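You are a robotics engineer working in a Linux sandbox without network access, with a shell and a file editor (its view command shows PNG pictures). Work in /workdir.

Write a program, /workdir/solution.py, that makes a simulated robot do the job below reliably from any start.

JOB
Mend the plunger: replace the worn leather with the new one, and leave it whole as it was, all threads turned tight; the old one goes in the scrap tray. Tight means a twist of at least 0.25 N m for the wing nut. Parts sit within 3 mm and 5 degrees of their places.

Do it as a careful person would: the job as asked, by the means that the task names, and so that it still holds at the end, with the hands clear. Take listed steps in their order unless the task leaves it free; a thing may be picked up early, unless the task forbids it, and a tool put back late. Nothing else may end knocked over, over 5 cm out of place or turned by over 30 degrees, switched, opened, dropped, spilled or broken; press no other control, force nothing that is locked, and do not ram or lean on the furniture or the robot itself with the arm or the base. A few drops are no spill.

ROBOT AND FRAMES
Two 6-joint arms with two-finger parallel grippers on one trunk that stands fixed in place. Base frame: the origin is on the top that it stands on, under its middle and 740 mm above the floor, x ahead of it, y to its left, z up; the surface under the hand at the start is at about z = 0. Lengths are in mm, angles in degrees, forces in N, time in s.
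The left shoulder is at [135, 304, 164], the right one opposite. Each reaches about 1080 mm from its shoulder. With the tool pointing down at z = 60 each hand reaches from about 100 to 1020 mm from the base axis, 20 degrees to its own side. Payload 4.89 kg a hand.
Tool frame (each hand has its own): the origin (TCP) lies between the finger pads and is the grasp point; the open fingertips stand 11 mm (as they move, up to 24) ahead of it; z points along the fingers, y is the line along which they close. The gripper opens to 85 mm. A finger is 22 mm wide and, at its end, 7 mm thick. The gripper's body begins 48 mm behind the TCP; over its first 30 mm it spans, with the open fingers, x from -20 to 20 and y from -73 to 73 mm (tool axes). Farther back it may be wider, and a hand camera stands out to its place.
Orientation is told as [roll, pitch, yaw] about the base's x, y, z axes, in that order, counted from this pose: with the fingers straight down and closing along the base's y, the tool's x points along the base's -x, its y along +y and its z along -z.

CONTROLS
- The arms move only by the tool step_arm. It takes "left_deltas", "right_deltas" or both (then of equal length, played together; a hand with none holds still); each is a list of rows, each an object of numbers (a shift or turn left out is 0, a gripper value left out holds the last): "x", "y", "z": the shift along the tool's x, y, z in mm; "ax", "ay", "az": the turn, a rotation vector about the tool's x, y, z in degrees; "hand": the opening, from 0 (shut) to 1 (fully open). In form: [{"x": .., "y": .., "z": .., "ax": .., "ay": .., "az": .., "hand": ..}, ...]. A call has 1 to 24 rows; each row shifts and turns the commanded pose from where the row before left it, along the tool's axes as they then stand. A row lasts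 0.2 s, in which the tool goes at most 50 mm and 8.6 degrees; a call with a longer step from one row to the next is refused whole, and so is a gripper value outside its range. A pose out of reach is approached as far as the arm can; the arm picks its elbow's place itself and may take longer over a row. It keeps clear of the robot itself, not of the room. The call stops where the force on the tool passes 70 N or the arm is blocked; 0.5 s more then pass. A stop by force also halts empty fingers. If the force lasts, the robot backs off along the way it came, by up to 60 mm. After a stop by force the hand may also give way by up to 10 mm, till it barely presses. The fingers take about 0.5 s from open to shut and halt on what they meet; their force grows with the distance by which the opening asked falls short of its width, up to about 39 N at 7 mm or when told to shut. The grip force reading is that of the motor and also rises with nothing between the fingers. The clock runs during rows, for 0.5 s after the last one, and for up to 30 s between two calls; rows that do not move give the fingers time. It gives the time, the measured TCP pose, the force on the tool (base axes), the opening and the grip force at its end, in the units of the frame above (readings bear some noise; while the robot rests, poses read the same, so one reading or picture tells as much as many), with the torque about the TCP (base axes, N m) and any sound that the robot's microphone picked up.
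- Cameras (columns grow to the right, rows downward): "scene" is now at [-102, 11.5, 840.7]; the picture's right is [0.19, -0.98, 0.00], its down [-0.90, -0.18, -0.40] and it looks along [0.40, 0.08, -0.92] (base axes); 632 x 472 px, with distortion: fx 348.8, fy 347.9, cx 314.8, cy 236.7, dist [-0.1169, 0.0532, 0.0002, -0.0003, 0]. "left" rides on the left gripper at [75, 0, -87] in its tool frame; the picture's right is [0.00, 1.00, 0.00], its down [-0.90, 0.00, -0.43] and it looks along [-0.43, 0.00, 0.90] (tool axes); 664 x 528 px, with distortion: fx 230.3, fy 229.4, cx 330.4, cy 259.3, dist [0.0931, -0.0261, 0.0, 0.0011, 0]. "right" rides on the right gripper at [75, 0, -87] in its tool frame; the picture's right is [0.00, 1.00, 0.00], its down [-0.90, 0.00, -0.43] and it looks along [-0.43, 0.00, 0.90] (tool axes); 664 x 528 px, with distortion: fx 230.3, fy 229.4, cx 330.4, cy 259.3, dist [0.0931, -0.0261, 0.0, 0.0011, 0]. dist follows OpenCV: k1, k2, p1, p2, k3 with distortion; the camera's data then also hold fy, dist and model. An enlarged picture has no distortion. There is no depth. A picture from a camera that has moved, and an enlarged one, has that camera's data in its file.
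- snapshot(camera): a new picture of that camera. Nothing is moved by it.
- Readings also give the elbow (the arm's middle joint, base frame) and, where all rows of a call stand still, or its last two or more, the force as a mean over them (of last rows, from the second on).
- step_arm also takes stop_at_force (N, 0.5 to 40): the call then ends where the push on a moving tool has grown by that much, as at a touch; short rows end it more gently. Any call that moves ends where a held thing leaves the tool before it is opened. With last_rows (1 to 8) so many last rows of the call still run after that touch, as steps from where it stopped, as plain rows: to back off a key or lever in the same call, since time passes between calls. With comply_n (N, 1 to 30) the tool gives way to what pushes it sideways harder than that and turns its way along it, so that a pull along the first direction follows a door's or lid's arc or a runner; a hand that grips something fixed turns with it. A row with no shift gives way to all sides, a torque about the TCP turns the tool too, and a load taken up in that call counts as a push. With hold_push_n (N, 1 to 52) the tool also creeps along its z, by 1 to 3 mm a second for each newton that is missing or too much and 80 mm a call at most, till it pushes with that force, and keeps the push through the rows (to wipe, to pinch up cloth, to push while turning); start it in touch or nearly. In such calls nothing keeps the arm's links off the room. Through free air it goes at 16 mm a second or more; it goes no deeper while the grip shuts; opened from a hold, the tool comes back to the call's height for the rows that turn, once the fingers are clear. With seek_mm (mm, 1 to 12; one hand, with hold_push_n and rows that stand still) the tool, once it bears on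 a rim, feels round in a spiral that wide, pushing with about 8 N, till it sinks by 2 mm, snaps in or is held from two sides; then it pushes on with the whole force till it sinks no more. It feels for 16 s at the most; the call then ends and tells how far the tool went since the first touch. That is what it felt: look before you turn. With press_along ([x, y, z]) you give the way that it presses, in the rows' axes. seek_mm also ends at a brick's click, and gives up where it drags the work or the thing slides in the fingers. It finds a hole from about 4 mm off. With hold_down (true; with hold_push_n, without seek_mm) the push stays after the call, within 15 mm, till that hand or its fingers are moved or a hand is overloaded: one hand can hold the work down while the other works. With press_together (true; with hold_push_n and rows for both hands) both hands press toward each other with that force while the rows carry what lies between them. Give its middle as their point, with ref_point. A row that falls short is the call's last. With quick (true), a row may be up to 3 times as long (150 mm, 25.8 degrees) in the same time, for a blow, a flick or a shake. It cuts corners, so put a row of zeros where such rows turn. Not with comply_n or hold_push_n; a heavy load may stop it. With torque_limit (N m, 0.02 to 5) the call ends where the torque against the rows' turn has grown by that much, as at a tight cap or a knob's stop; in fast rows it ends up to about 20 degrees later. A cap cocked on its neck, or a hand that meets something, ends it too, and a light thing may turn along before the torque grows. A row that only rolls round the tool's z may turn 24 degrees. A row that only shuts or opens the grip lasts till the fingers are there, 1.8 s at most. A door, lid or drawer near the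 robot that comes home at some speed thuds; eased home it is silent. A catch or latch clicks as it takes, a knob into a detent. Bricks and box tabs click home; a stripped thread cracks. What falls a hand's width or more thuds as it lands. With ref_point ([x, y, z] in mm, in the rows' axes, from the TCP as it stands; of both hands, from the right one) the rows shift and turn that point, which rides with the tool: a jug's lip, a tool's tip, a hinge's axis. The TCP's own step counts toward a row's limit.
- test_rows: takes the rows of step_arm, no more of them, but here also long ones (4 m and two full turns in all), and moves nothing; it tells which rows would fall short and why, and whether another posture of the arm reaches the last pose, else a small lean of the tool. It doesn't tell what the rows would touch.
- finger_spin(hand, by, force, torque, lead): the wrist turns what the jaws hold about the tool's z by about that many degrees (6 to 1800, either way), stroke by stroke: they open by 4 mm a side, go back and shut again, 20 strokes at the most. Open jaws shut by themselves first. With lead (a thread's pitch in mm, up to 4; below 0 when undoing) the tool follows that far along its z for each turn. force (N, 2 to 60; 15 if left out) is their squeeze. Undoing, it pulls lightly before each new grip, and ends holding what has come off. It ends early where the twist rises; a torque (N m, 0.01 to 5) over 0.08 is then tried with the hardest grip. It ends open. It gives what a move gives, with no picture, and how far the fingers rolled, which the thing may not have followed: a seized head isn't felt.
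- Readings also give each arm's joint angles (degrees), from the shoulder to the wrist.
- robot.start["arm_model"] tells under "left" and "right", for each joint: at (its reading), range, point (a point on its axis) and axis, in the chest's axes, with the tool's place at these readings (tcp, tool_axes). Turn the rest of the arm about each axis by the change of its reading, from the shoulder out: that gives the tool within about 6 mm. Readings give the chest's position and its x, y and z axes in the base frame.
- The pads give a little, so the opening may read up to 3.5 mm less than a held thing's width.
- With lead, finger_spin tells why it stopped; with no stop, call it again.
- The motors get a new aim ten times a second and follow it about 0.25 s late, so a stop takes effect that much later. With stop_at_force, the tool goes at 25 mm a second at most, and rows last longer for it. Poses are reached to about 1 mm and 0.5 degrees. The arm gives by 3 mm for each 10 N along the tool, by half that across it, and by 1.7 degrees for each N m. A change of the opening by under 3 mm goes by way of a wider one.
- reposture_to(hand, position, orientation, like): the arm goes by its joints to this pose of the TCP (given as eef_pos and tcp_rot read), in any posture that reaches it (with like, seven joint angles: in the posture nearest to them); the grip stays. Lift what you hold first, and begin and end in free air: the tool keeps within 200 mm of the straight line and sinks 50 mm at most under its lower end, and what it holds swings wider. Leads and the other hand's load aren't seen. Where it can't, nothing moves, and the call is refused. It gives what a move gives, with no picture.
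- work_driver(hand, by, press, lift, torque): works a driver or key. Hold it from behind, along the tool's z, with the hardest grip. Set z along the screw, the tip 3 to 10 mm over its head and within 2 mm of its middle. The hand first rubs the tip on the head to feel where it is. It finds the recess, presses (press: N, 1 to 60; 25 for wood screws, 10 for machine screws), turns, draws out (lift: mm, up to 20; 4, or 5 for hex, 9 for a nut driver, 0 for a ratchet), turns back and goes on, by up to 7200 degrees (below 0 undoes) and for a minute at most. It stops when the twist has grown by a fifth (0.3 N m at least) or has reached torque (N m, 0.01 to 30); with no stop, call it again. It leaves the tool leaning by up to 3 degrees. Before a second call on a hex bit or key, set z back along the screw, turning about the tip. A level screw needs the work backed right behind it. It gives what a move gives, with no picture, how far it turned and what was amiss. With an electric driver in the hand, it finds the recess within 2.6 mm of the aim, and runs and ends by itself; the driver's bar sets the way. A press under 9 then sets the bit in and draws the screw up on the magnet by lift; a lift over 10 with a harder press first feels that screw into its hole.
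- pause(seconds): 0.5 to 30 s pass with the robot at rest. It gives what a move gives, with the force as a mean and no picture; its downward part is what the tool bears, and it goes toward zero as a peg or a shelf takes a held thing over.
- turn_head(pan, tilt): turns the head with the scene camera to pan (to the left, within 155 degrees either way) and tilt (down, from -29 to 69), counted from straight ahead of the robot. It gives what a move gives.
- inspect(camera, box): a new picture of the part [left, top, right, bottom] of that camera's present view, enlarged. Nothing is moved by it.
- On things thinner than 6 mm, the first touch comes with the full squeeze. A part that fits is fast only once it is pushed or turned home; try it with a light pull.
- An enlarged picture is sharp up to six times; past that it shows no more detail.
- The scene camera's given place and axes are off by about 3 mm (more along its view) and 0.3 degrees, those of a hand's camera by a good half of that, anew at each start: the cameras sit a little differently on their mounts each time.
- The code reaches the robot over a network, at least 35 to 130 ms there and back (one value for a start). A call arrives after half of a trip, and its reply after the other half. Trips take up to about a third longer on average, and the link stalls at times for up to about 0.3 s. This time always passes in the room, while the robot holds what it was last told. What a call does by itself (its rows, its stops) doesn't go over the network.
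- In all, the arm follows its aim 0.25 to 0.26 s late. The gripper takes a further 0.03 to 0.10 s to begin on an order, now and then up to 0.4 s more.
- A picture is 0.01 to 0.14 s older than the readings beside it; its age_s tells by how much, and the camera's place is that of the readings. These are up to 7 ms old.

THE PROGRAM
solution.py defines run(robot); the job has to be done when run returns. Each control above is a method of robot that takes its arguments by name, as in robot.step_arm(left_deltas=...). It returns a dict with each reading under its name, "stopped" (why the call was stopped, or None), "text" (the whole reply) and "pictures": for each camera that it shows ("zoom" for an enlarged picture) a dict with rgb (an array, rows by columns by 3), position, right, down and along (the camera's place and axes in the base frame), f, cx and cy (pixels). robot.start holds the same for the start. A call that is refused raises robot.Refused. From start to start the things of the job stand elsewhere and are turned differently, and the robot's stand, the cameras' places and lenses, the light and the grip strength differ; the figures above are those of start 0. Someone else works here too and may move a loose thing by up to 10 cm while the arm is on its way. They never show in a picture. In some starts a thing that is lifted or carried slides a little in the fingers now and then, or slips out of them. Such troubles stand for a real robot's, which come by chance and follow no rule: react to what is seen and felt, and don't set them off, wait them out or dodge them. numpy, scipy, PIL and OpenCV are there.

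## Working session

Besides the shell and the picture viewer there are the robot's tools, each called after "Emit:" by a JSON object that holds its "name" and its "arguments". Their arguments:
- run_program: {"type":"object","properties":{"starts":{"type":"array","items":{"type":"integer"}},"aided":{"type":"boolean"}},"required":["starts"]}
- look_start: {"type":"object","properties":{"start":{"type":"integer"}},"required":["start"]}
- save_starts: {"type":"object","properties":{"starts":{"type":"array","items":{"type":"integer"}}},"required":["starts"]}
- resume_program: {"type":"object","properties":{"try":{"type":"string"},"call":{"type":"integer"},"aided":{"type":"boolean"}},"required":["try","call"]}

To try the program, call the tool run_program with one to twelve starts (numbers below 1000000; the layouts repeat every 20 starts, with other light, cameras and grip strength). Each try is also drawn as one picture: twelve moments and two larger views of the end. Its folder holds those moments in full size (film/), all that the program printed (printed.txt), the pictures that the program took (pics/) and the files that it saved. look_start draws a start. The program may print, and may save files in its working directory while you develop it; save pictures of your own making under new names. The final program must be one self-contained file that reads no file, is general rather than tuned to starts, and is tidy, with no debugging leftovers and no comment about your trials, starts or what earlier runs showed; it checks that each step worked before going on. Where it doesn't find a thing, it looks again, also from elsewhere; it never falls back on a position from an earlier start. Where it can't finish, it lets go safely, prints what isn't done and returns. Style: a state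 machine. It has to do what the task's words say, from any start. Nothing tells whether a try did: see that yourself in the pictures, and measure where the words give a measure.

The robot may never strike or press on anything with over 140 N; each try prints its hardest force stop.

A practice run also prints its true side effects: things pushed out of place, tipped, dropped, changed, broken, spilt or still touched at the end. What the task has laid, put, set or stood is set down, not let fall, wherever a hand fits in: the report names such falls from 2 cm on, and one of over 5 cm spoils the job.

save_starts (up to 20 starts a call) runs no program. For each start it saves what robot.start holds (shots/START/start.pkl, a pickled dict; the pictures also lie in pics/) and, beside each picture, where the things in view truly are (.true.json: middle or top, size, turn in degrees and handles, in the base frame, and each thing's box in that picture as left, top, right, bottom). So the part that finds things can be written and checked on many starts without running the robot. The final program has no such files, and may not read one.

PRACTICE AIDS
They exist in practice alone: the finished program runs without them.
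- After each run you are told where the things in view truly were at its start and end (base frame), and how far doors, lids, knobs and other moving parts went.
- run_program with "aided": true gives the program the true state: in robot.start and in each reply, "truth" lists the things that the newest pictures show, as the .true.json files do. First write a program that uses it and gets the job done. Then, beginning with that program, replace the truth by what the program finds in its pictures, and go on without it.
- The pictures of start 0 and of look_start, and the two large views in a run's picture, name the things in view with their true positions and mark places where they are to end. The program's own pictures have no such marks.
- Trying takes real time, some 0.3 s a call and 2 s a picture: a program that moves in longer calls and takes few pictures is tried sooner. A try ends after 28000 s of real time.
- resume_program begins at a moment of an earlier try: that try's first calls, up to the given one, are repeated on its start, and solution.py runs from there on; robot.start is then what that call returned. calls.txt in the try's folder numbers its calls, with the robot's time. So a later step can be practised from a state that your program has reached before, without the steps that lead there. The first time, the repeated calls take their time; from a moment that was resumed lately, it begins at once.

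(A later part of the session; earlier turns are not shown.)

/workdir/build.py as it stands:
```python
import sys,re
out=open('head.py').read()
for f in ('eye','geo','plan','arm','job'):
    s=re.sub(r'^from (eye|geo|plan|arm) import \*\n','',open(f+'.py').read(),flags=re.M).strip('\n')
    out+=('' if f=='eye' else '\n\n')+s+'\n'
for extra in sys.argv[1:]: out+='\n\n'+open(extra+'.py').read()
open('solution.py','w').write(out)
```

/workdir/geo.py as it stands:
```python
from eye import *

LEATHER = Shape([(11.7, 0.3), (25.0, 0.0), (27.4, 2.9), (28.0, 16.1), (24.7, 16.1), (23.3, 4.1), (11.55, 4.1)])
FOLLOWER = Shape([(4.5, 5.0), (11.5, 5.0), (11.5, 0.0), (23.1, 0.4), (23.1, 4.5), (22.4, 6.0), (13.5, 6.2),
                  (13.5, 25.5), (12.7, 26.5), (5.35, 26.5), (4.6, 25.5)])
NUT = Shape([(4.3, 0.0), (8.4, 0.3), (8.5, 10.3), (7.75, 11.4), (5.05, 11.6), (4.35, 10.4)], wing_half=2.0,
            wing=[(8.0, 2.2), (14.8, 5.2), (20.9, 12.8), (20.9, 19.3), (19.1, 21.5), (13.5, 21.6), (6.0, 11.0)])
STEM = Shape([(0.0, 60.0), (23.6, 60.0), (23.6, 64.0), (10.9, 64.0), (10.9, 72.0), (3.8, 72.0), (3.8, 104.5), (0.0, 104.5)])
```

```bash
cd /workdir; cat job.py
```

```text
from arm import *
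from geo import *

TRAVEL = 160.0      # TCP height at which whatever the fingers hold clears the stud
HOVER = 40.0        # height over the grip from which a part is measured
STUD_TOP = 104.5
BOSS_TOP = 72.0
TRAY_FLOOR = 4.0
PITCH = 1.25
TIGHT = 0.6         # N m, well over the 0.25 asked for
SURE = 0.55         # agreement from which a close look counts as a find
VIEWPOINTS = [(340.0, 50.0, 420.0), (440.0, -150.0, 420.0), (440.0, 250.0, 420.0), (250.0, 50.0, 420.0)]
LEVEL = [2.0, 2.0, 0.0, 0.0, 0.0, 8.0]
LOOSE = [3.0, 3.0, 3.0, 3.0, 3.0, 8.0]


class Part:
    """A loose part: how high it sits on the plunger, how it is gripped, and where it was last seen."""

    def __init__(self, name, shape, seat, grip, width, gape, colour):
        self.name, self.shape, self.seat, self.colour = name, shape, seat, colour
        self.grip, self.width, self.gape = grip, width, gape
        self.body = None

    def guesses(self, origin):
        return [Body(self.shape, origin).spun(yaw) for yaw in (range(0, 180, 8) if self.shape is NUT else [0])]


def hand_points(opening):
    """Points on the underside of the hand and its camera, in tool axes."""
    side, tip = opening / 2, fingertip(opening)
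    half = [(x, y, z) for x in (-11, 0, 11) for y, z in ((side, tip), (side + 7, tip), (side + 20, -3), (side + 31, -25))]
    half += [(x, y, -48) for x in (-20, 20) for y in (0, 20, 40, side + 31)]
    half += [(45 * np.cos(a), 45 * np.sin(a), -78) for a in np.linspace(0, np.pi, 7)]
    half += [(x, y, -62) for x in (55, 80, 105) for y in (0, 25)]
    return np.vstack([half, np.multiply(half, [1, -1, 1])])


class Job:
    """The state machine. Each state does one step, checks it, and returns the next state."""

    def __init__(self, robot):
        self.robot, self.arm = robot, Arm(robot, 'right')
        self.nut = Part('wing nut', NUT, 94.5, 26.4, 16.4, 53.0, 'steel')
        self.follower = Part('follower', FOLLOWER, 68.0, 37.8, 26.5, 48.0, 'brass')
        self.worn = Part('worn leather', LEATHER, 64.0, 22.0, 55.6, 76.0, 'dark')
        self.new = Part('new leather', LEATHER, 64.0, 22.0, 55.6, 76.0, 'tan')
        self.parts = [self.nut, self.follower, self.worn, self.new]
        self.mount = np.zeros(3)
        self.axis = self.plate = self.tray = self.leaflet = self.wood = self.holding = self.gripped = None
        self.clutter = [Block((0.0, 0.0), 900.0, radius=55.0)]
        self.tightened = False

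    def run(self):
        state, failures = self.park, {}
        while state is not None:
            try:
                state = state()
            except Trouble as trouble:
                print(f'{state.__name__}: {trouble}')
                failures[state] = failures.get(state, 0) + 1
                if failures[state] > 5:
                    self.give_up(state)
                    return
                self.recover()
        print('The plunger is mended and the worn leather lies in the scrap tray.')

    # States

    def park(self):
        """Swing the left arm out of the way, high over the table."""
        left = Arm(self.robot, 'left')
        away = left.pos[:2] - left.base
        rows = left.to_height(430.0)
        for angle in np.linspace(np.degrees(np.arctan2(away[1], away[0])), 135.0, 10)[1:]:
            rows += left.line([*(left.base + 430.0 * heading(angle)), 430.0])
        left.play(rows)
        return self.survey

    def survey(self):
        """Find the plunger, the tray, the new leather and what stands in the way."""
        for viewpoint in VIEWPOINTS:
            view = self.overview(viewpoint)
            plan = Plan(view)
            self.wood = plan.wood
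            self.leaflet = self.leaflet or plan.leaflet()
            self.tray = self.tray or Plan(view, 14.0).tray()
            for patch in plan.patches(plan.blue, 2500):
                if self.plate is None and np.allclose(patch.size, (108, 78), atol=25) and self.in_front(patch.middle):
                    self.worn.body = self.pick_out(self.worn, [*patch.middle, self.worn.seat])
                    self.plate = self.worn.body and Block(self.worn.body.origin, 16.0, (110, 80), patch.yaw)
            for patch in plan.patches(plan.yellow, 700):
                if self.new.body is None and patch.size[0] < 110 and self.in_front(patch.middle):
                    self.new.body = self.pick_out(self.new, [*patch.middle, 0.0])
            if self.plate and self.tray and self.new.body:
                known = [self.plate, self.tray, Block(self.new.body.origin, 0.0, radius=28.0), self.leaflet or self.tray]
                apart = np.min([block.gap(plan.places) for block in known], axis=0) > 22
                self.clutter += [patch for patch in plan.patches(plan.foreign & apart, 400) if patch.size[0] < 300]
                return self.calibrate
        raise Trouble('the plunger, the tray and the new leather are not all in sight')

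    def calibrate(self):
        """Look at the plunger from four sides, which gives both its axis and the camera's true seat."""
        arm, rough = self.arm, self.worn.body.origin
        self.mount, views, places = np.zeros(3), [], []
        arm.play(arm.line([*rough[:2], max(arm.aim[2], 170.0)]))
        for yaw in arm.yaw_range(rough)[1] - 35 - np.arange(4) * 90:
            arm.play(arm.spin(yaw - arm.yaw) + arm.line([*rough[:2], 170.0], upright(yaw)) + STILL * 2)
            views.append(self.look(rough + 22 * UP, 52))
            places.append(search(views[-1], self.worn.guesses(rough), (12, 12, 0), LEVEL)[0].origin)
        middle = np.mean(places, axis=0)
        self.mount += CAMERA_AXES @ np.mean([(middle - place) @ view.tool for view, place in zip(views, places)], axis=0)
        for view in views:
            view.remount(self.mount)
        stack = [self.worn, self.follower, self.nut]
        for part in stack:
            part.body = Body(part.shape, [*middle[:2], part.seat])
        self.nut.body = max(self.nut.guesses(self.nut.body.origin),
                            key=lambda body: sum(agreement(view, body, blur=0.6)[0] for view in views))
        bodies = [part.body for part in stack]
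        adjust(views, bodies, [LEVEL] * 3, self.mount, others=[Body(STEM, [*middle[:2], 0.0])])
        if min(np.mean([agreement(view, body, bodies)[0] for view in views]) for body in bodies) < 0.45:
            raise Trouble('the plunger does not look as expected')
        self.axis = np.mean([body.origin[:2] for body in bodies], axis=0)
        return self.unscrew

    def unscrew(self):
        """Undo the nut by half turns, trying after each whether it lifts off."""
        arm, nut = self.arm, self.nut
        self.find(nut)
        if not self.on_stud(nut):
            return self.lay_nut
        for _ in range(24):
            low, high = arm.yaw_range(self.axis)
            self.grip_nut(low + (nut.body.yaw - low) % 180)
            self.turn_nut(min(180.0, high - arm.yaw))
            if self.comes_free():
                return self.lay_nut
        raise Trouble('the nut does not come off')

    def lay_nut(self):
        if self.holding is not self.nut:
            self.find(self.nut)
            if self.on_stud(self.nut):
                return self.unscrew
        self.lay_aside(self.nut)
        return self.lay_follower

    def lay_follower(self):
        self.lay_aside(self.follower)
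        return self.scrap_worn

    def scrap_worn(self):
        """Set the worn leather down in the middle of the tray, watching the tray on the way down."""
        arm, worn = self.arm, self.worn
        self.take(worn, bound_for=self.tray.middle)
        for _ in range(6):
            aimed = self.tray.middle
            self.carry(aimed, self.best_yaw(worn, [*aimed, TRAY_FLOOR])[0])
            if self.tray_is_at(aimed):
                arm.play(arm.to_height(worn.grip + 50.0) + STILL * 3)
                if self.tray_is_at(aimed):
                    break
        else:
            raise Trouble('the tray does not stay put')
        self.set_down(TRAY_FLOOR)
        if not self.in_tray(worn):
            raise Trouble('the worn leather is not in the tray')
        return self.review if self.tightened else self.fit_leather

    def fit_leather(self):
        self.slide_on(self.new, BOSS_TOP)
        return self.fit_follower

    def fit_follower(self):
        self.slide_on(self.follower, STUD_TOP - 5.0)
        return self.start_nut

    def start_nut(self):
        """Set the nut on the stud and give it a first turn, till a light pull no longer lifts it."""
        arm, nut = self.arm, self.nut
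        self.take(nut)
        if self.on_stud(nut) and not self.comes_free():
            return self.run_down
        high = arm.yaw_range(self.axis)[1]
        self.carry(self.axis, high)
        offset = self.line_up(nut, STUD_TOP + 3.0)
        if not arm.play(arm.to_height(arm.aim[2] - 12.0, step=1.0), stop_at_force=4):
            self.check_hold()
            raise Trouble('the nut does not meet the stud')
        rows, pivot = arm.to_height(arm.aim[2] - 1.5), arm.aim + offset
        for _ in range(44):
            turn = turned(-7.5 * UP)
            rows += arm.line(pivot + turn @ (arm.aim - pivot) - UP * PITCH * 7.5 / 360, turn @ arm.aim_axes)
        jammed = arm.play(rows, torque_limit=0.3)
        nut.body = Body(NUT, [*self.axis, min(arm.pos[2] + offset[2], STUD_TOP - 3.0)]).spun(arm.yaw)
        if jammed:
            self.turn_nut(high - arm.yaw)
        if self.comes_free() or jammed:
            raise Trouble('the thread did not take')
        return self.run_down

    def run_down(self):
        """Screw the nut down by half turns, till it bears on the follower."""
        arm, nut = self.arm, self.nut
        for _ in range(24):
            low, high = arm.yaw_range(self.axis)
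            self.grip_nut(high - (high - nut.body.yaw) % 180)
            if self.turn_nut(max(-180.0, low - arm.yaw), torque_limit=0.25) or nut.body.origin[2] < nut.seat - 3.0:
                self.let_go(nut.gape)
                self.find(nut)
                if self.on_stud(nut) and nut.body.origin[2] < nut.seat + 1.5:
                    return self.tighten
                if not self.on_stud(nut):
                    return self.start_nut
        raise Trouble('the nut does not run down')

    def tighten(self):
        """Turn on in small steps till the wrist, at rest, reads the twist wanted."""
        arm, nut = self.arm, self.nut
        for _ in range(4):
            self.find(nut)
            low, high = arm.yaw_range(self.axis)
            self.grip_nut(high - (high - nut.body.yaw) % 180)
            twists = [0.0, 0.0]
            while arm.yaw > low + 7:
                arm.play(arm.spin(-7.0) + STILL * 3)
                twists.append(arm.read('wrist_torque')[2])
                if min(twists[-2:]) > TIGHT - 0.1 and np.mean(twists[-2:]) > TIGHT:
                    self.let_go(nut.gape)
                    self.tightened = True
                    return self.review
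            self.let_go(nut.gape)
        raise Trouble('the nut does not come tight')

    def review(self):
        """Look over the plunger and the tray once more, and leave the hand high above them."""
        arm = self.arm
        self.fly(self.axis, 150.0, 0.0)
        for part in (self.new, self.follower, self.nut):
            part.body = self.measure(part, part.body, 3.0) or part.body
            if not self.seated(part, 3.0):
                raise Trouble(f'the {part.name} is not in its place')
        self.fly(self.tray.middle, 280.0, 0.0)
        self.tray = Plan(self.look(), 14.0).tray() or self.tray
        self.worn.body = self.pick_out(self.worn, [*self.tray.middle, TRAY_FLOOR], 45.0) or self.hunt(self.worn)
        arm.play(arm.to_height(300.0))
        return None if self.in_tray(self.worn) else self.scrap_worn

    # Troubles

    def recover(self):
        """Get the hand clear, with the part still in it unless that is lost or held by the thread."""
        arm = self.arm
        try:
            arm.play(STILL * 5)
            if self.holding and (abs(arm.opening - self.holding.width) > 5 or self.on_stud(self.holding) and not self.comes_free()):
                self.let_go(self.holding.gape)
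            arm.play(arm.to_height(max(arm.aim[2], TRAVEL)))
        except Trouble as trouble:
            print(f'recover: {trouble}')

    def give_up(self, state):
        self.recover()
        try:
            if self.holding:
                self.lay_aside(self.holding)
        except Trouble as trouble:
            print(f'give_up: {trouble}')
            self.recover()
        steps = [self.park, self.survey, self.calibrate, self.unscrew, self.lay_nut, self.lay_follower, self.scrap_worn,
                 self.fit_leather, self.fit_follower, self.start_nut, self.run_down, self.tighten, self.review]
        print('Not done:', ', '.join(step.__name__.replace('_', ' ') for step in steps[steps.index(state):]))

    # Seeing

    def look(self, point=None, radius=None):
        """A picture of the right hand's camera: its whole view, or enlarged round a point."""
        arm, lens = self.arm, self.robot.start['pictures']['right']
        size = np.array(lens['rgb'].shape[1::-1])
        middle = half = size / 2
        if point is not None:
            seen = CAMERA_AXES @ ((point - arm.pos) @ arm.axes - CAMERA_SEAT)
            half = half * np.clip(lens['f'] * radius / seen[2] / half[1], 1 / 6, 1)
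            middle = np.clip(lens['f'] * seen[:2] / seen[2] + [lens['cx'], lens['cy']], half, size - half)
        box = np.round(np.r_[middle - half, middle + half]).astype(int).tolist()
        return View(self.robot.inspect(camera='right', box=box)['pictures']['zoom'], arm.pos, arm.axes, arm.opening, self.mount)

    def overview(self, viewpoint):
        arm = self.arm
        arm.play(arm.to_height(viewpoint[2]) + arm.spin(-arm.yaw) + arm.line(viewpoint, upright(0.0)) + arm.fingers(85) + STILL)
        return self.look()

    def neighbours(self, part, place):
        """The bodies that may hide some of a part at this place."""
        bodies = [other.body for other in self.parts if other is not part and other is not self.holding and other.body]
        bodies += [] if self.axis is None else [Body(STEM, [*self.axis, 0.0])]
        return [body for body in bodies if np.linalg.norm(body.origin[:2] - place[:2]) < 60]

    def coloured_as(self, part, view, body):
        """Whether the colour inside a fitted outline is the part's."""
        points = view.outline(body)[0]
        radial = (points - body.origin) - np.outer((points - body.origin) @ body.axes[:, 2], body.axes[:, 2])
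        inward = points + unit(radial) * np.where(np.linalg.norm(radial, axis=1) > 0.9 * body.shape.radius, -1.5, 1.5)[:, None]
        r, g, b = np.median(sample(view.colour, view.project(inward)), axis=0) - self.wood
        return {'steel': g - b < 0.3, 'brass': g - b > 0.2, 'tan': g - b > 0.2 and r > -0.4, 'dark': g - b < 0.3 and g < -0.3}[part.colour]

    def pick_out(self, part, origin, reach=15.0):
        """The part standing near a place, seen from where the hand is, or None."""
        origin = np.array(origin, float)
        view = self.look(origin + 10 * UP, reach + 38)
        body, score = search(view, part.guesses(origin), (reach, reach, 0), LEVEL)
        return body if score > SURE - 0.1 and self.coloured_as(part, view, body) else None

    def measure(self, part, guess, reach):
        """The part's pose from a close look round a guess, or None if it is not there."""
        view = self.look(guess.middle, reach + part.shape.radius + 8)
        others = self.neighbours(part, guess.origin)
        on_stud = np.linalg.norm(guess.origin[:2] - self.axis) < 6
        guesses = [guess.spun(angle) for angle in (range(0, 180, 8) if part is self.nut else [0])]
        body, score = search(view, guesses, (3, 3, 12) if on_stud else (reach, reach, 0), LOOSE, others)
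        if score < SURE or not self.coloured_as(part, view, body):
            return None
        if on_stud and part is self.nut and body.tilt < 6:
            body = Body(NUT, [*self.axis, body.origin[2]]).spun(body.yaw)
            adjust([view], [body], [[0, 0, 3, 0, 0, 8]], others=others)
        floor = TRAY_FLOOR if self.tray.gap(body.origin) < -10 else 0.0
        if body.tilt < 6 and abs(body.origin[2] - floor) < 3.5:
            body = Body(part.shape, view.on_plane(view.project(body.origin), floor)).spun(body.yaw)
            adjust([view], [body], [LEVEL], others=others)
        return body

    def find(self, part):
        """Bring the open hand over a part, and measure it there till two looks running agree."""
        agreed = 0
        for _ in range(10):
            guess = part.body
            self.fly(guess.origin, guess.origin[2] + part.grip + HOVER, self.best_yaw(part, guess.origin, guess.yaw)[0], part.gape)
            body = self.measure(part, guess, 12.0)
            if body is None:
                part.body, agreed = self.hunt(part), 0
                continue
            part.body = body
            moved = np.linalg.norm(body.origin[:2] - guess.origin[:2])
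            if agreed and moved < 1.2 or self.on_stud(part):
                return
            agreed = moved < 15
        raise Trouble(f'the {part.name} does not stay put')

    def hunt(self, part):
        """Search for a part that is not where it was: on the stud, then ever wider over the table."""
        last = part.body.origin[:2]
        self.fly(self.axis, TRAVEL, 0.0, 85)
        body = self.measure(part, Body(part.shape, [*self.axis, part.seat + 4.0]), 3.0)
        if body:
            return body
        tiles = sorted(last + grid(110.0, 440, 440, 0)[:, :2], key=lambda tile: np.linalg.norm(tile - last))
        tiles = [tile for tile in tiles if 40 < tile[0] < 700 and -420 < tile[1] < 560 and self.in_front(tile, -60)]
        for count, yaw in ((9, 0.0), (9, 150.0), (len(tiles), 0.0)):
            for tile in tiles[:count]:
                if np.linalg.norm(self.arm.aim[:2] - tile) > 170 or abs(self.arm.yaw - yaw) > 5 or self.arm.aim[2] < 300:
                    self.fly(np.maximum(last if count == 9 else tile, [200, -300]), 320.0, yaw, 85)
                body = self.pick_out(part, [*tile, 0.0], 60.0)
                if body and self.in_front(body.origin):
                    return body
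        raise Trouble(f'the {part.name} is nowhere to be seen')

    def in_hand(self, part):
        """The held part's pose, which may have slid since it was gripped."""
        arm = self.arm
        frame = upright(arm.yaw) @ upright(0.0)
        guess = Body(part.shape, arm.pos + arm.axes @ self.gripped).spun(arm.yaw)
        view = self.look(guess.middle, part.shape.radius + 14)
        guesses = [guess.spun(angle) for angle in (range(-24, 25, 8) if part is self.nut else [0])]
        body, score = search(view, guesses, (7, 0, 10), [3.0, 0.3, 3.0, 1.0, 3.0, 8.0], frame=frame)
        if score < SURE - 0.1:
            raise Trouble(f'the {part.name} cannot be made out in the fingers')
        if part is self.nut and np.linalg.norm(body.origin[:2] - guess.origin[:2]) < 1.3:
            body.origin[:2] = (body.origin[:2] + 2 * guess.origin[:2]) / 3
        return body

    def tray_is_at(self, place):
        """Look for the tray past the held leather, from higher up if it does not show."""
        self.check_hold()
        tray = Plan(self.look(), 14.0, self.wood, ahead=0.36).tray()
        for viewpoint in VIEWPOINTS:
            if tray is None:
                self.arm.play(self.arm.to_height(viewpoint[2]) + self.arm.line(viewpoint) + STILL)
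                tray = Plan(self.look(), 14.0, self.wood, ahead=0.36).tray()
        if tray is None:
            raise Trouble('the tray is nowhere to be seen')
        if np.linalg.norm(tray.middle - place) < 9:
            return True
        self.tray = tray
        return False

    def in_front(self, place, margin=0.0):
        return self.leaflet is None or self.leaflet.gap(place) > margin

    def on_stud(self, part):
        return np.linalg.norm(part.body.origin[:2] - self.axis) < 9 and part.body.origin[2] > 50

    def seated(self, part, within):
        return self.on_stud(part) and abs(part.body.origin[2] - part.seat) < within and part.body.tilt < 1.5 * within

    def in_tray(self, part):
        return self.tray.gap(part.body.origin) < -28 and part.body.origin[2] < TRAY_FLOOR + 4 and part.body.tilt < 10

    # Room for the hand

    def obstacles(self, part):
        blocks = [*self.clutter, self.plate, Block(self.axis, 66.0, radius=25.0), Block(self.axis, STUD_TOP, radius=5.0)]
        for yaw, length, width in ((0, 150, 120), (180, 150, 120), (90, 120, 150), (270, 120, 150)):
            yaw += self.tray.yaw
            blocks.append(Block(self.tray.middle + (length / 2 - 3) * heading(yaw), 22.0, (6, width), yaw))
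        for other in self.parts:
            if other is not part:
                blocks.append(Block(other.body.middle, other.body.middle[2] + other.shape.height / 2, radius=other.shape.radius))
        return blocks + ([self.leaflet] if self.leaflet else [])

    def best_yaw(self, part, origin, wings=None):
        """The yaw with room for the hand to grip a part at this place and the least turning, and that room (mm)."""
        low, high = self.arm.yaw_range(np.array(origin))
        yaws = [np.clip(self.arm.yaw, low, high), *np.arange(low, high, 10.0)]
        if part is self.nut and wings is not None:
            yaws = np.arange(low + (wings - low) % 180, high, 180.0)
        blocks, hand = self.obstacles(part), hand_points(part.gape)

        def room(yaw):
            points = origin + part.grip * UP + hand @ upright(yaw).T
            return min(np.maximum(block.gap(points), 3 * (points[:, 2] - block.height)).min() for block in blocks)

        yaw = max(yaws, key=lambda yaw: min(room(yaw), 20.0) - abs(yaw - self.arm.yaw) / 100)
        return yaw, room(yaw)

    def free_spot(self, part):
        """A bare place on the table, near the plunger and well away from everything else."""
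        blocks = [*self.obstacles(part), self.tray]
        spots = [self.axis + distance * heading(angle) for distance in (115, 130, 150, 175) for angle in range(0, 360, 10)]
        spots = [spot for spot in spots if spot[0] > 110]

        def merit(spot):
            gap = min(block.gap(spot) - (50 if block.height > 110 else 0) for block in blocks)
            return min(gap, 75.0) - 0.3 * np.linalg.norm(spot - self.axis)

        return max(spots, key=merit)

    # Moving

    def fly(self, place, z, yaw, opening=None):
        """Bring the upright hand to a height over a place, by way of the travel height unless it is a small step."""
        arm = self.arm
        low, high = arm.yaw_range(place)
        yaw, rows = np.clip(yaw, low, high), []
        if opening is not None and abs(opening - arm.opening) > 4:
            rows += arm.fingers(opening)
        if np.linalg.norm(place[:2] - arm.aim[:2]) > 15 or abs(yaw - arm.yaw) > 20:
            top = max(TRAVEL, z, arm.aim[2])
            rows += arm.to_height(top) if top > arm.aim[2] else []
            rows += arm.spin(np.clip(arm.yaw, low, high) - arm.yaw)
            rows += arm.line([*place[:2], top]) + arm.spin(yaw - arm.yaw)
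        arm.play(rows + arm.line([*place[:2], z], upright(yaw)) + STILL * 2)
        if np.linalg.norm(arm.pos - arm.aim) > 5:
            arm.sync()
            raise Trouble('the place is out of reach')

    def take(self, part, bound_for=None):
        """Grip a part, wherever it is."""
        arm = self.arm
        if self.holding is part:
            return
        if bound_for is not None and self.on_stud(part):
            self.fly(self.axis, TRAVEL, self.best_yaw(part, [*bound_for, 0.0])[0])
        self.find(part)
        body = part.body
        yaw, room = self.best_yaw(part, body.origin, body.yaw)
        if room < 1:
            raise Trouble(f'there is no room to grip the {part.name}')
        goal = body.origin + part.grip * UP
        if abs(yaw - arm.yaw) > 10:
            self.fly(goal, arm.aim[2], yaw)
        if arm.settle(goal, arm.line([*goal[:2], arm.aim[2]], upright(yaw)), stop_at_force=8):
            raise Trouble(f'the fingers met something on the way to the {part.name}')
        self.close_on(part)
        self.gripped = (body.origin - arm.pos) @ arm.axes * [1, 0, 1]

    def close_on(self, part):
        self.arm.play(self.arm.fingers(0))
        self.holding = part
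        if abs(self.arm.opening - part.width) > 3.5:
            self.let_go(part.gape)
            raise Trouble(f'the fingers did not close on the {part.name}')

    def check_hold(self):
        if abs(self.arm.opening - self.holding.width) > 5:
            raise Slipped(f'the {self.holding.name} slipped out of the fingers')

    def let_go(self, opening):
        arm = self.arm
        self.holding = None
        arm.play(arm.fingers(opening) + arm.to_height(arm.aim[2] + HOVER) + STILL)

    def comes_free(self):
        """Pull lightly on the held part, and tell whether it follows."""
        arm = self.arm
        arm.play(arm.to_height(arm.aim[2] + 3.5) + STILL * 3)
        self.check_hold()
        if arm.read('wrist_force')[2] > -3.5 and arm.pos[2] > arm.aim[2] - 1.8:
            return True
        arm.play(arm.to_height(arm.aim[2] - 3.5))
        return False

    def carry(self, place, yaw):
        """Lift the held part, gently while it is on the stud, and bring it over a place."""
        arm, part = self.arm, self.holding
        if self.on_stud(part) and arm.play(arm.to_height(STUD_TOP + part.grip + 5), stop_at_force=15):
            raise Trouble(f'the {part.name} catches on the stud')
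        self.check_hold()
        part.body = Body(part.shape, [*(arm.aim[:2] + place) / 2, 0.0])
        self.fly(place, TRAVEL, yaw)
        self.check_hold()
        part.body = Body(part.shape, [*place, 0.0])

    def set_down(self, floor):
        """Lower the held part till it touches, let go, and see that it stands there."""
        arm, part = self.arm, self.holding
        rest = floor + part.grip
        arm.play(arm.to_height(rest + 28))
        self.check_hold()
        touched = arm.play(arm.to_height(rest + 8, step=5.0) + arm.to_height(rest - 8, step=2.0), stop_at_force=3)
        self.check_hold()
        if not touched or arm.pos[2] > rest + 14:
            raise Trouble(f'the {part.name} did not touch down where it should')
        guess = Body(part.shape, [*arm.pos[:2], floor]).spun(arm.yaw)
        self.let_go(part.width + 16)
        part.body = self.measure(part, guess, 10.0) or self.hunt(part)

    def lay_aside(self, part):
        spot = self.free_spot(part)
        self.take(part, bound_for=spot)
        self.carry(spot, self.best_yaw(part, [*spot, 0.0])[0])
        self.set_down(0.0)

    def line_up(self, part, z):
        """Hold the part level with its underside at a height on the plunger's axis. Gives its offset from the TCP."""
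        arm = self.arm
        body = self.in_hand(part)
        righting = turned(np.degrees(np.cross(body.axes[:, 2], UP)) * (body.tilt > 2.0))
        offset = righting @ (body.origin - arm.pos)
        goal = [*self.axis, z] - offset
        if arm.settle(goal, arm.line([*goal[:2], arm.aim[2]], righting @ arm.aim_axes), stop_at_force=6):
            raise Trouble(f'the {part.name} met the plunger too early')
        self.check_hold()
        part.body = Body(part.shape, [*self.axis, z])
        return offset

    def slide_on(self, part, catch):
        """Put a part over the stud and down on its seat; `catch` is the height at which its hole must line up."""
        arm = self.arm
        self.take(part)
        self.carry(self.axis, arm.yaw)
        offset = self.line_up(part, catch + 3.0)
        bottom = part.seat - offset[2]
        for seek in (None, 2, 4):
            if seek:
                arm.play(STILL * 2, hold_push_n=8, seek_mm=seek)
            if arm.pos[2] > bottom + 1.0:
                arm.play(arm.to_height(bottom - 4.0, step=2.5), stop_at_force=5)
            self.check_hold()
            if arm.pos[2] < bottom + 2.0:
                break
        if arm.pos[2] > part.seat + 12.0 - offset[2]:
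            raise Trouble(f'the {part.name} does not go over the stud')
        self.let_go(part.width + 16)
        part.body = self.measure(part, Body(part.shape, [*self.axis, part.seat]), 3.0) or self.hunt(part)
        if not self.seated(part, 1.8):
            raise Trouble(f'the {part.name} is not down on its seat')

    def grip_nut(self, yaw):
        """Grip the nut on the stud by its hub, with the wings between the fingers."""
        arm, nut = self.arm, self.nut
        self.holding = None
        rows = arm.fingers(nut.gape) + arm.spin(yaw - arm.yaw)
        goal = np.array([*self.axis, nut.body.origin[2] + nut.grip])
        if arm.aim[2] > goal[2] + 5:
            arm.play(rows + arm.line([*self.axis, arm.aim[2]], upright(yaw)))
            if arm.settle(goal, stop_at_force=8):
                raise Trouble('the fingers met something on the way to the nut')
        else:
            arm.play(rows + arm.line(goal, upright(yaw)))
        self.close_on(nut)
        self.gripped = nut.grip * UP

    def turn_nut(self, by, **options):
        """Turn the held nut on its thread, and tell whether the twist ended the turn."""
        arm, nut = self.arm, self.nut
        before = arm.yaw
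        stopped = arm.play(arm.spin(by, PITCH), **options)
        nut.body = Body(NUT, nut.body.origin + UP * PITCH * (arm.yaw - before) / 360).spun(arm.yaw)
        return stopped


def run(robot):
    Job(robot).run()
```

```bash
cd /workdir; python build.py dev; cat dat.py dv.py v.py
```

```text
import pickle,glob,cv2,numpy as np,os
def load(f):
    p=pickle.load(open(f,'rb'))
    if 'png' in p: p['rgb']=cv2.imdecode(p['png'],1)
    p['file']=f; p['T']={t['name']:t for t in p.get('truth',[]) if 'centre' in t}
    return p
def files(tag,run='*'): return sorted(glob.glob(f'/workdir/runs/{run}/**/[0-9][0-9][0-9]_{tag}.pkl',recursive=True))
def sheet(ims,out='/workdir/tmp/m.jpg',cols=5,w=400,labels=None):
    L=[]
    for i,im in enumerate(ims):
        if im.ndim==2: im=np.dstack([im]*3)
        h=int(w*ims[0].shape[0]/ims[0].shape[1]); im=cv2.resize(np.ascontiguousarray(im[:,:,::-1]),(w,h),interpolation=cv2.INTER_AREA)
        if labels: cv2.putText(im,labels[i],(4,h-6),0,0.45,(0,255,255),1)
        L.append(im)
    while len(L)%cols: L.append(np.zeros_like(L[0]))
    cv2.imwrite(out,np.vstack([np.hstack(L[i:i+cols]) for i in range(0,len(L),cols)]))
def lab(p):
    a=p['file'].split('/'); r=[x for x in a if '_start' in x][0]; return r.replace('_start','s')+' '+a[-1][:-4]
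from dat import *
from eye import *
def view(p,mount=None): return View(p,p['tcp'],tool_axes(p['rot']),p['opening'],np.zeros(3) if mount is None else mount)
def draw(v,bodies,others=(),up=1,crop=None):
    im=cv2.resize(v.rgb,None,fx=up,fy=up,interpolation=cv2.INTER_CUBIC); m=np.percentile(im,90); im=np.clip(im*(200/max(m,1)),0,255).astype(np.uint8)
    allp=[]
    for b in bodies:
        pts,n=v.outline(b,[o for o in (*bodies,*others) if o is not b])
        for u in (v.project(pts)+.5)*up-.5: cv2.circle(im,tuple(np.round(u*16).astype(int)),16,(0,255,0),-1,cv2.LINE_AA,4); allp.append(u)
    if crop and allp:
        c=((np.min(allp,0)+np.max(allp,0))/2).astype(int); M=np.float32([[1,0,crop/2-c[0]],[0,1,crop/2-c[1]]]); im=cv2.warpAffine(im,M,(crop,crop))
    return im
def yawed(a): return turned([0,0,a])
RUNS=sorted({f.split('/')[3] for f in files('cal')})
import sys; sys.path.insert(0,'/workdir')
from dat import *
tag=sys.argv[1]; cols=int(sys.argv[2]); w=int(sys.argv[3]); n=int(sys.argv[4]) if len(sys.argv)>4 else 99; st=int(sys.argv[5]) if len(sys.argv)>5 else 1
fs=[]
for t in tag.split(','): fs+=files(t)[::st][:n]
P=[load(f) for f in fs]
sheet([p['rgb'] for p in P],cols=cols,w=w,labels=[lab(p) for p in P])
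```

Emit:
{"name": "run_program", "arguments": {"starts": [0,1], "aided": true}}

```text
start 0: the program ran to its end; ended at 679 s after 383 calls; force stops 0; side effects: none; picture: runs/013_start0/film.png
truly, at the start (base frame, mm): new leather middle [317.0, 287.0, 8.0], turned -13.0 degrees; follower middle [300.0, 150.0, 81.0], turned -90.0 degrees; wing nut middle [300.0, 150.0, 105.0], turned -90.0 degrees; worn leather middle [300.0, 150.0, 72.0], turned -90.0 degrees; scrap tray top [265.0, -115.0, 4.0], turned -115.0 degrees; pump barrel middle [662.0, 580.0, 140.0], turned -55.0 degrees; leaflet middle [552.0, 155.0, 133.0], turned -87.0 degrees; scrap tray middle [265.0, -115.0, 11.0], turned -115.0 degrees
truly, at the end (base frame, mm): new leather middle [317.0, 287.0, 8.0], turned -13.0 degrees; follower middle [322.0, 22.0, 13.0], turned -90.0 degrees; wing nut middle [186.0, 151.0, 11.0], turned 127.0 degrees; worn leather middle [185.0, 54.0, 8.0], turned -113.0 degrees; scrap tray middle [265.0, -115.0, 11.0], turned -115.0 degrees; woven grip middle [110.0, -170.0, 28.0], turned -77.0 degrees; leaflet middle [552.0, 155.0, 133.0], turned -87.0 degrees
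unscrew: the place is out of reach
unscrew: the place is out of reach
unscrew: the place is out of reach
lay_nut: the wing nut slipped out of the fingers
recover: the part slipped out of the fingers
lay_nut: the wing nut slipped out of the fingers
scrap_worn: the tray does not stay put
scrap_worn: the tray does not stay put
scrap_worn: the tray does not stay put
scrap_worn: the tray does not stay put
scrap_worn: the tray does not stay put
scrap_worn: the tray does not stay put
Not done: scrap worn, fit leather, fit follower, start nut, run down, tighten, review

start 1: the program ran to its end; ended at 709 s after 364 calls; force stops 0; side effects: none; picture: runs/013_start1/film.png
truly, at the start (base frame, mm): new leather middle [264.0, 137.0, 8.0], turned 153.0 degrees; scrap tray top [178.0, -136.0, 4.0], turned -111.0 degrees; pump barrel middle [612.0, 430.0, 140.0], turned -55.0 degrees; leaflet middle [574.0, -56.0, 133.0], turned -102.0 degrees
truly, at the end (base frame, mm): new leather middle [264.0, 137.0, 8.0], turned 153.0 degrees; follower middle [154.0, 116.0, 13.0], turned -90.0 degrees; worn leather middle [188.0, -150.0, 12.0], turned -7.0 degrees; scrap tray top [177.0, -136.0, 4.0], turned -111.0 degrees; scrap tray middle [177.0, -136.0, 11.0], turned -111.0 degrees; woven grip middle [93.0, -263.0, 28.0], turned -54.0 degrees; leaflet middle [574.0, -56.0, 133.0], turned -102.0 degrees
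unscrew: the place is out of reach
unscrew: the place is out of reach
unscrew: the place is out of reach
scrap_worn: the tray does not stay put
scrap_worn: the tray does not stay put
scrap_worn: the part slipped out of the fingers
scrap_worn: the fingers met something on the way to the worn leather
scrap_worn: the fingers met something on the way to the worn leather
scrap_worn: the fingers met something on the way to the worn leather
Not done: scrap worn, fit leather, fit follower, start nut, run down, tighten, review
```

```bash
cd /workdir; ls runs/013_start0 runs/013_start0/data | head -30; wc runs/013_start0/data/log.txt; head -60 runs/013_start0/data/log.txt | cut -c1-260
```

```text
runs/013_start0:
calls.txt
data
film
film.png
pics
printed.txt
solution.py

runs/013_start0/data:
001_overview.pkl
002_pick_out.pkl
003_pick_out.pkl
004_calibrate.pkl
005_calibrate.pkl
006_calibrate.pkl
007_calibrate.pkl
008_measure.pkl
009_measure.pkl
010_pick_out.pkl
011_pick_out.pkl
012_pick_out.pkl
013_pick_out.pkl
014_pick_out.pkl
015_pick_out.pkl
016_pick_out.pkl
017_pick_out.pkl
018_pick_out.pkl
019_pick_out.pkl
020_pick_out.pkl
  495  6709 45958 runs/013_start0/data/log.txt
M 6 play<park [474.6, 4.0, 384.3] e[ 0.   0.  -0.1] y0 F[-0.1, 0.1, -0.5] T-0.02 o85.0   
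M 8 play<park [474.6, 4.0, 384.4] e[0. 0. 0.] y0 F[-0.6, 0.2, 1.4] T-0.01 o85.0   
M 10 play<overview<survey [339.4, 50.0, 419.7] e[-0.6  0.  -0.3] y0 F[0.1, -0.9, -0.5] T0.02 o85.0   
  S pic2 pick_out<survey [298.2 148.5  64. ] y-3 t0.0 q0.74
  C worn leather True 
  V pick_out worn leather [298.2 148.5  72. ] y-3 t0.0 true ([300.0, 150.0, 72.0], -90.0, 0)
  S pic3 pick_out<survey [314.7 284.5   0. ] y1 t0.0 q0.93
  C new leather True 
  V pick_out new leather [314.7 284.5   8.1] y1 t0.0 true ([317.0, 287.0, 8.0], -13.0, 0)
M 15 play<calibrate [297.6, 148.0, 418.8] e[-0.6 -0.5 -1.2] y0 F[-0.8, 0.1, 0.3] T0.04 o85.0   
M 19 play<calibrate [298.9, 148.7, 168.9] e[ 0.7  0.2 -1.1] y190 F[0.3, -0.2, 0.2] T-0.02 o85.0   
  S pic4 calibrate [301.8 150.3  64. ] y-0 t0.0 q0.50
M 22 play<calibrate [299.0, 148.6, 168.9] e[ 0.8  0.1 -1.1] y100 F[0.2, 0.4, 0.7] T0.04 o85.0   
  S pic5 calibrate [300.5 148.5  64. ] y0 t0.0 q0.56
M 24 play<calibrate [297.8, 148.6, 169.8] e[-0.4  0.1 -0.2] y10 F[-0.3, 0.0, -0.1] T-0.01 o85.0   
  S pic6 calibrate [298.6 150.   64. ] y-0 t0.0 q0.49
M 27 play<calibrate [297.9, 148.7, 169.6] e[-0.3  0.2 -0.4] y-80 F[-0.1, -0.2, -0.5] T0.0 o85.0   
  S pic7 calibrate [299.6 151.4  64. ] y-0 t0.0 q0.53
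M 32 play<fly<find<unscrew [300.2, 150.1, 160.5] e[ 0.1  0.2 -0.4] y-90 F[0.1, -0.1, 1.0] T-0.02 o53.3   
  S pic8 measure<find<unscrew [300.2 150.   95.5] y90 t0.2 q0.77
  C wing nut False 
  V measure wing nut None true ([300.0, 150.0, 105.0], -90.0, 0)
M 36 play<fly<hunt<find<unscrew [300.0, 150.0, 159.4] e[-0.2 -0.  -0.6] y0 F[0.5, 0.1, 0.0] T0.01 o85.2   
  S pic9 measure<hunt<find<unscrew [300.4 150.3  95.1] y91 t0.3 q0.68
  C wing nut False 
  V measure wing nut None true ([300.0, 150.0, 105.0], -90.0, 0)
M 39 play<fly<hunt<find<unscrew [299.4, 149.3, 319.3] e[-0.7 -0.6 -0.7] y0 F[0.4, 0.5, -0.6] T0.02 o85.2   
  S pic10 pick_out<hunt<find<unscrew [320.5 148.8   0. ] y110 t0.0 q0.36
  V pick_out wing nut None true ([300.0, 150.0, 105.0], -90.0, 0)
  S pic11 pick_out<hunt<find<unscrew [286.6  97.1   0. ] y171 t0.0 q0.24
  V pick_out wing nut None true ([300.0, 150.0, 105.0], -90.0, 0)
  S pic12 pick_out<hunt<find<unscrew [248.4 112.4   0. ] y111 t0.0 q0.20
  V pick_out wing nut None true ([300.0, 150.0, 105.0], -90.0, 0)
  S pic13 pick_out<hunt<find<unscrew [466.8 135.    0. ] y105 t0.0 q0.21
  V pick_out wing nut None true ([300.0, 150.0, 105.0], -90.0, 0)
  S pic14 pick_out<hunt<find<unscrew [318.9 262.7   0. ] y10 t0.0 q0.30
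  V pick_out wing nut None true ([300.0, 150.0, 105.0], -90.0, 0)
  S pic15 pick_out<hunt<find<unscrew [244.8 -14.6   0. ] y48 t0.0 q0.14
  V pick_out wing nut None true ([300.0, 150.0, 105.0], -90.0, 0)
  S pic16 pick_out<hunt<find<unscrew [467.5  72.5   0. ] y30 t0.0 q0.23
  V pick_out wing nut None true ([300.0, 150.0, 105.0], -90.0, 0)
  S pic17 pick_out<hunt<find<unscrew [180.7 293.1   0. ] y65 t0.0 q0.23
  V pick_out wing nut None true ([300.0, 150.0, 105.0], -90.0, 0)
  S pic18 pick_out<hunt<find<unscrew [464.7 277.6   0. ] y121 t0.0 q0.26
  V pick_out wing nut None true ([300.0, 150.0, 105.0], -90.0, 0)
M 58 play<fly<hunt<find<unscrew [299.5, 150.0, 319.4] e[-0.6  0.1 -0.6] y150 F[-0.5, -0.1, 0.2] T0.01 o85.2   
  S pic19 pick_out<hunt<find<unscrew [282.4 163.6   0. ] y98 t0.0 q0.43
  V pick_out wing nut None true ([300.0, 150.0, 105.0], -90.0, 0)
  S pic20 pick_out<hunt<find<unscrew [309.   92.2   0. ] y0 t0.0 q0.30
  V pick_out wing nut None true ([300.0, 150.0, 105.0], -90.0, 0)
  S pic21 pick_out<hunt<find<unscrew [250.3 149.4   0. ] y72 t0.0 q0.17
  V pick_out wing nut None true ([300.0, 150.0, 105.0], -90.0, 0)
  S pic22 pick_out<hunt<find<unscrew [350.1 164.7   0. ] y104 t0.0 q0.29
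  V pick_out wing nut None true ([300.0, 150.0, 105.0], -90.0, 0)
  S pic23 pick_out<hunt<find<unscrew [324.1 266.2   0. ] y25 t0.0 q0.29
  V pick_out wing nut None true ([300.0, 150.0, 105.0], -90.0, 0)
  S pic24 pick_out<hunt<find<unscrew [141.1  76.3   0. ] y90 t0.0 q0.13
  V pick_out wing nut None true ([300.0, 150.0, 105.0], -90.0, 0)
  S pic25 pick_out<hunt<find<unscrew [464.8  75.8   0. ] y121 t0.0 q0.19
  V pick_out wing nut None true ([300.0, 150.0, 105.0], -90.0, 0)
```

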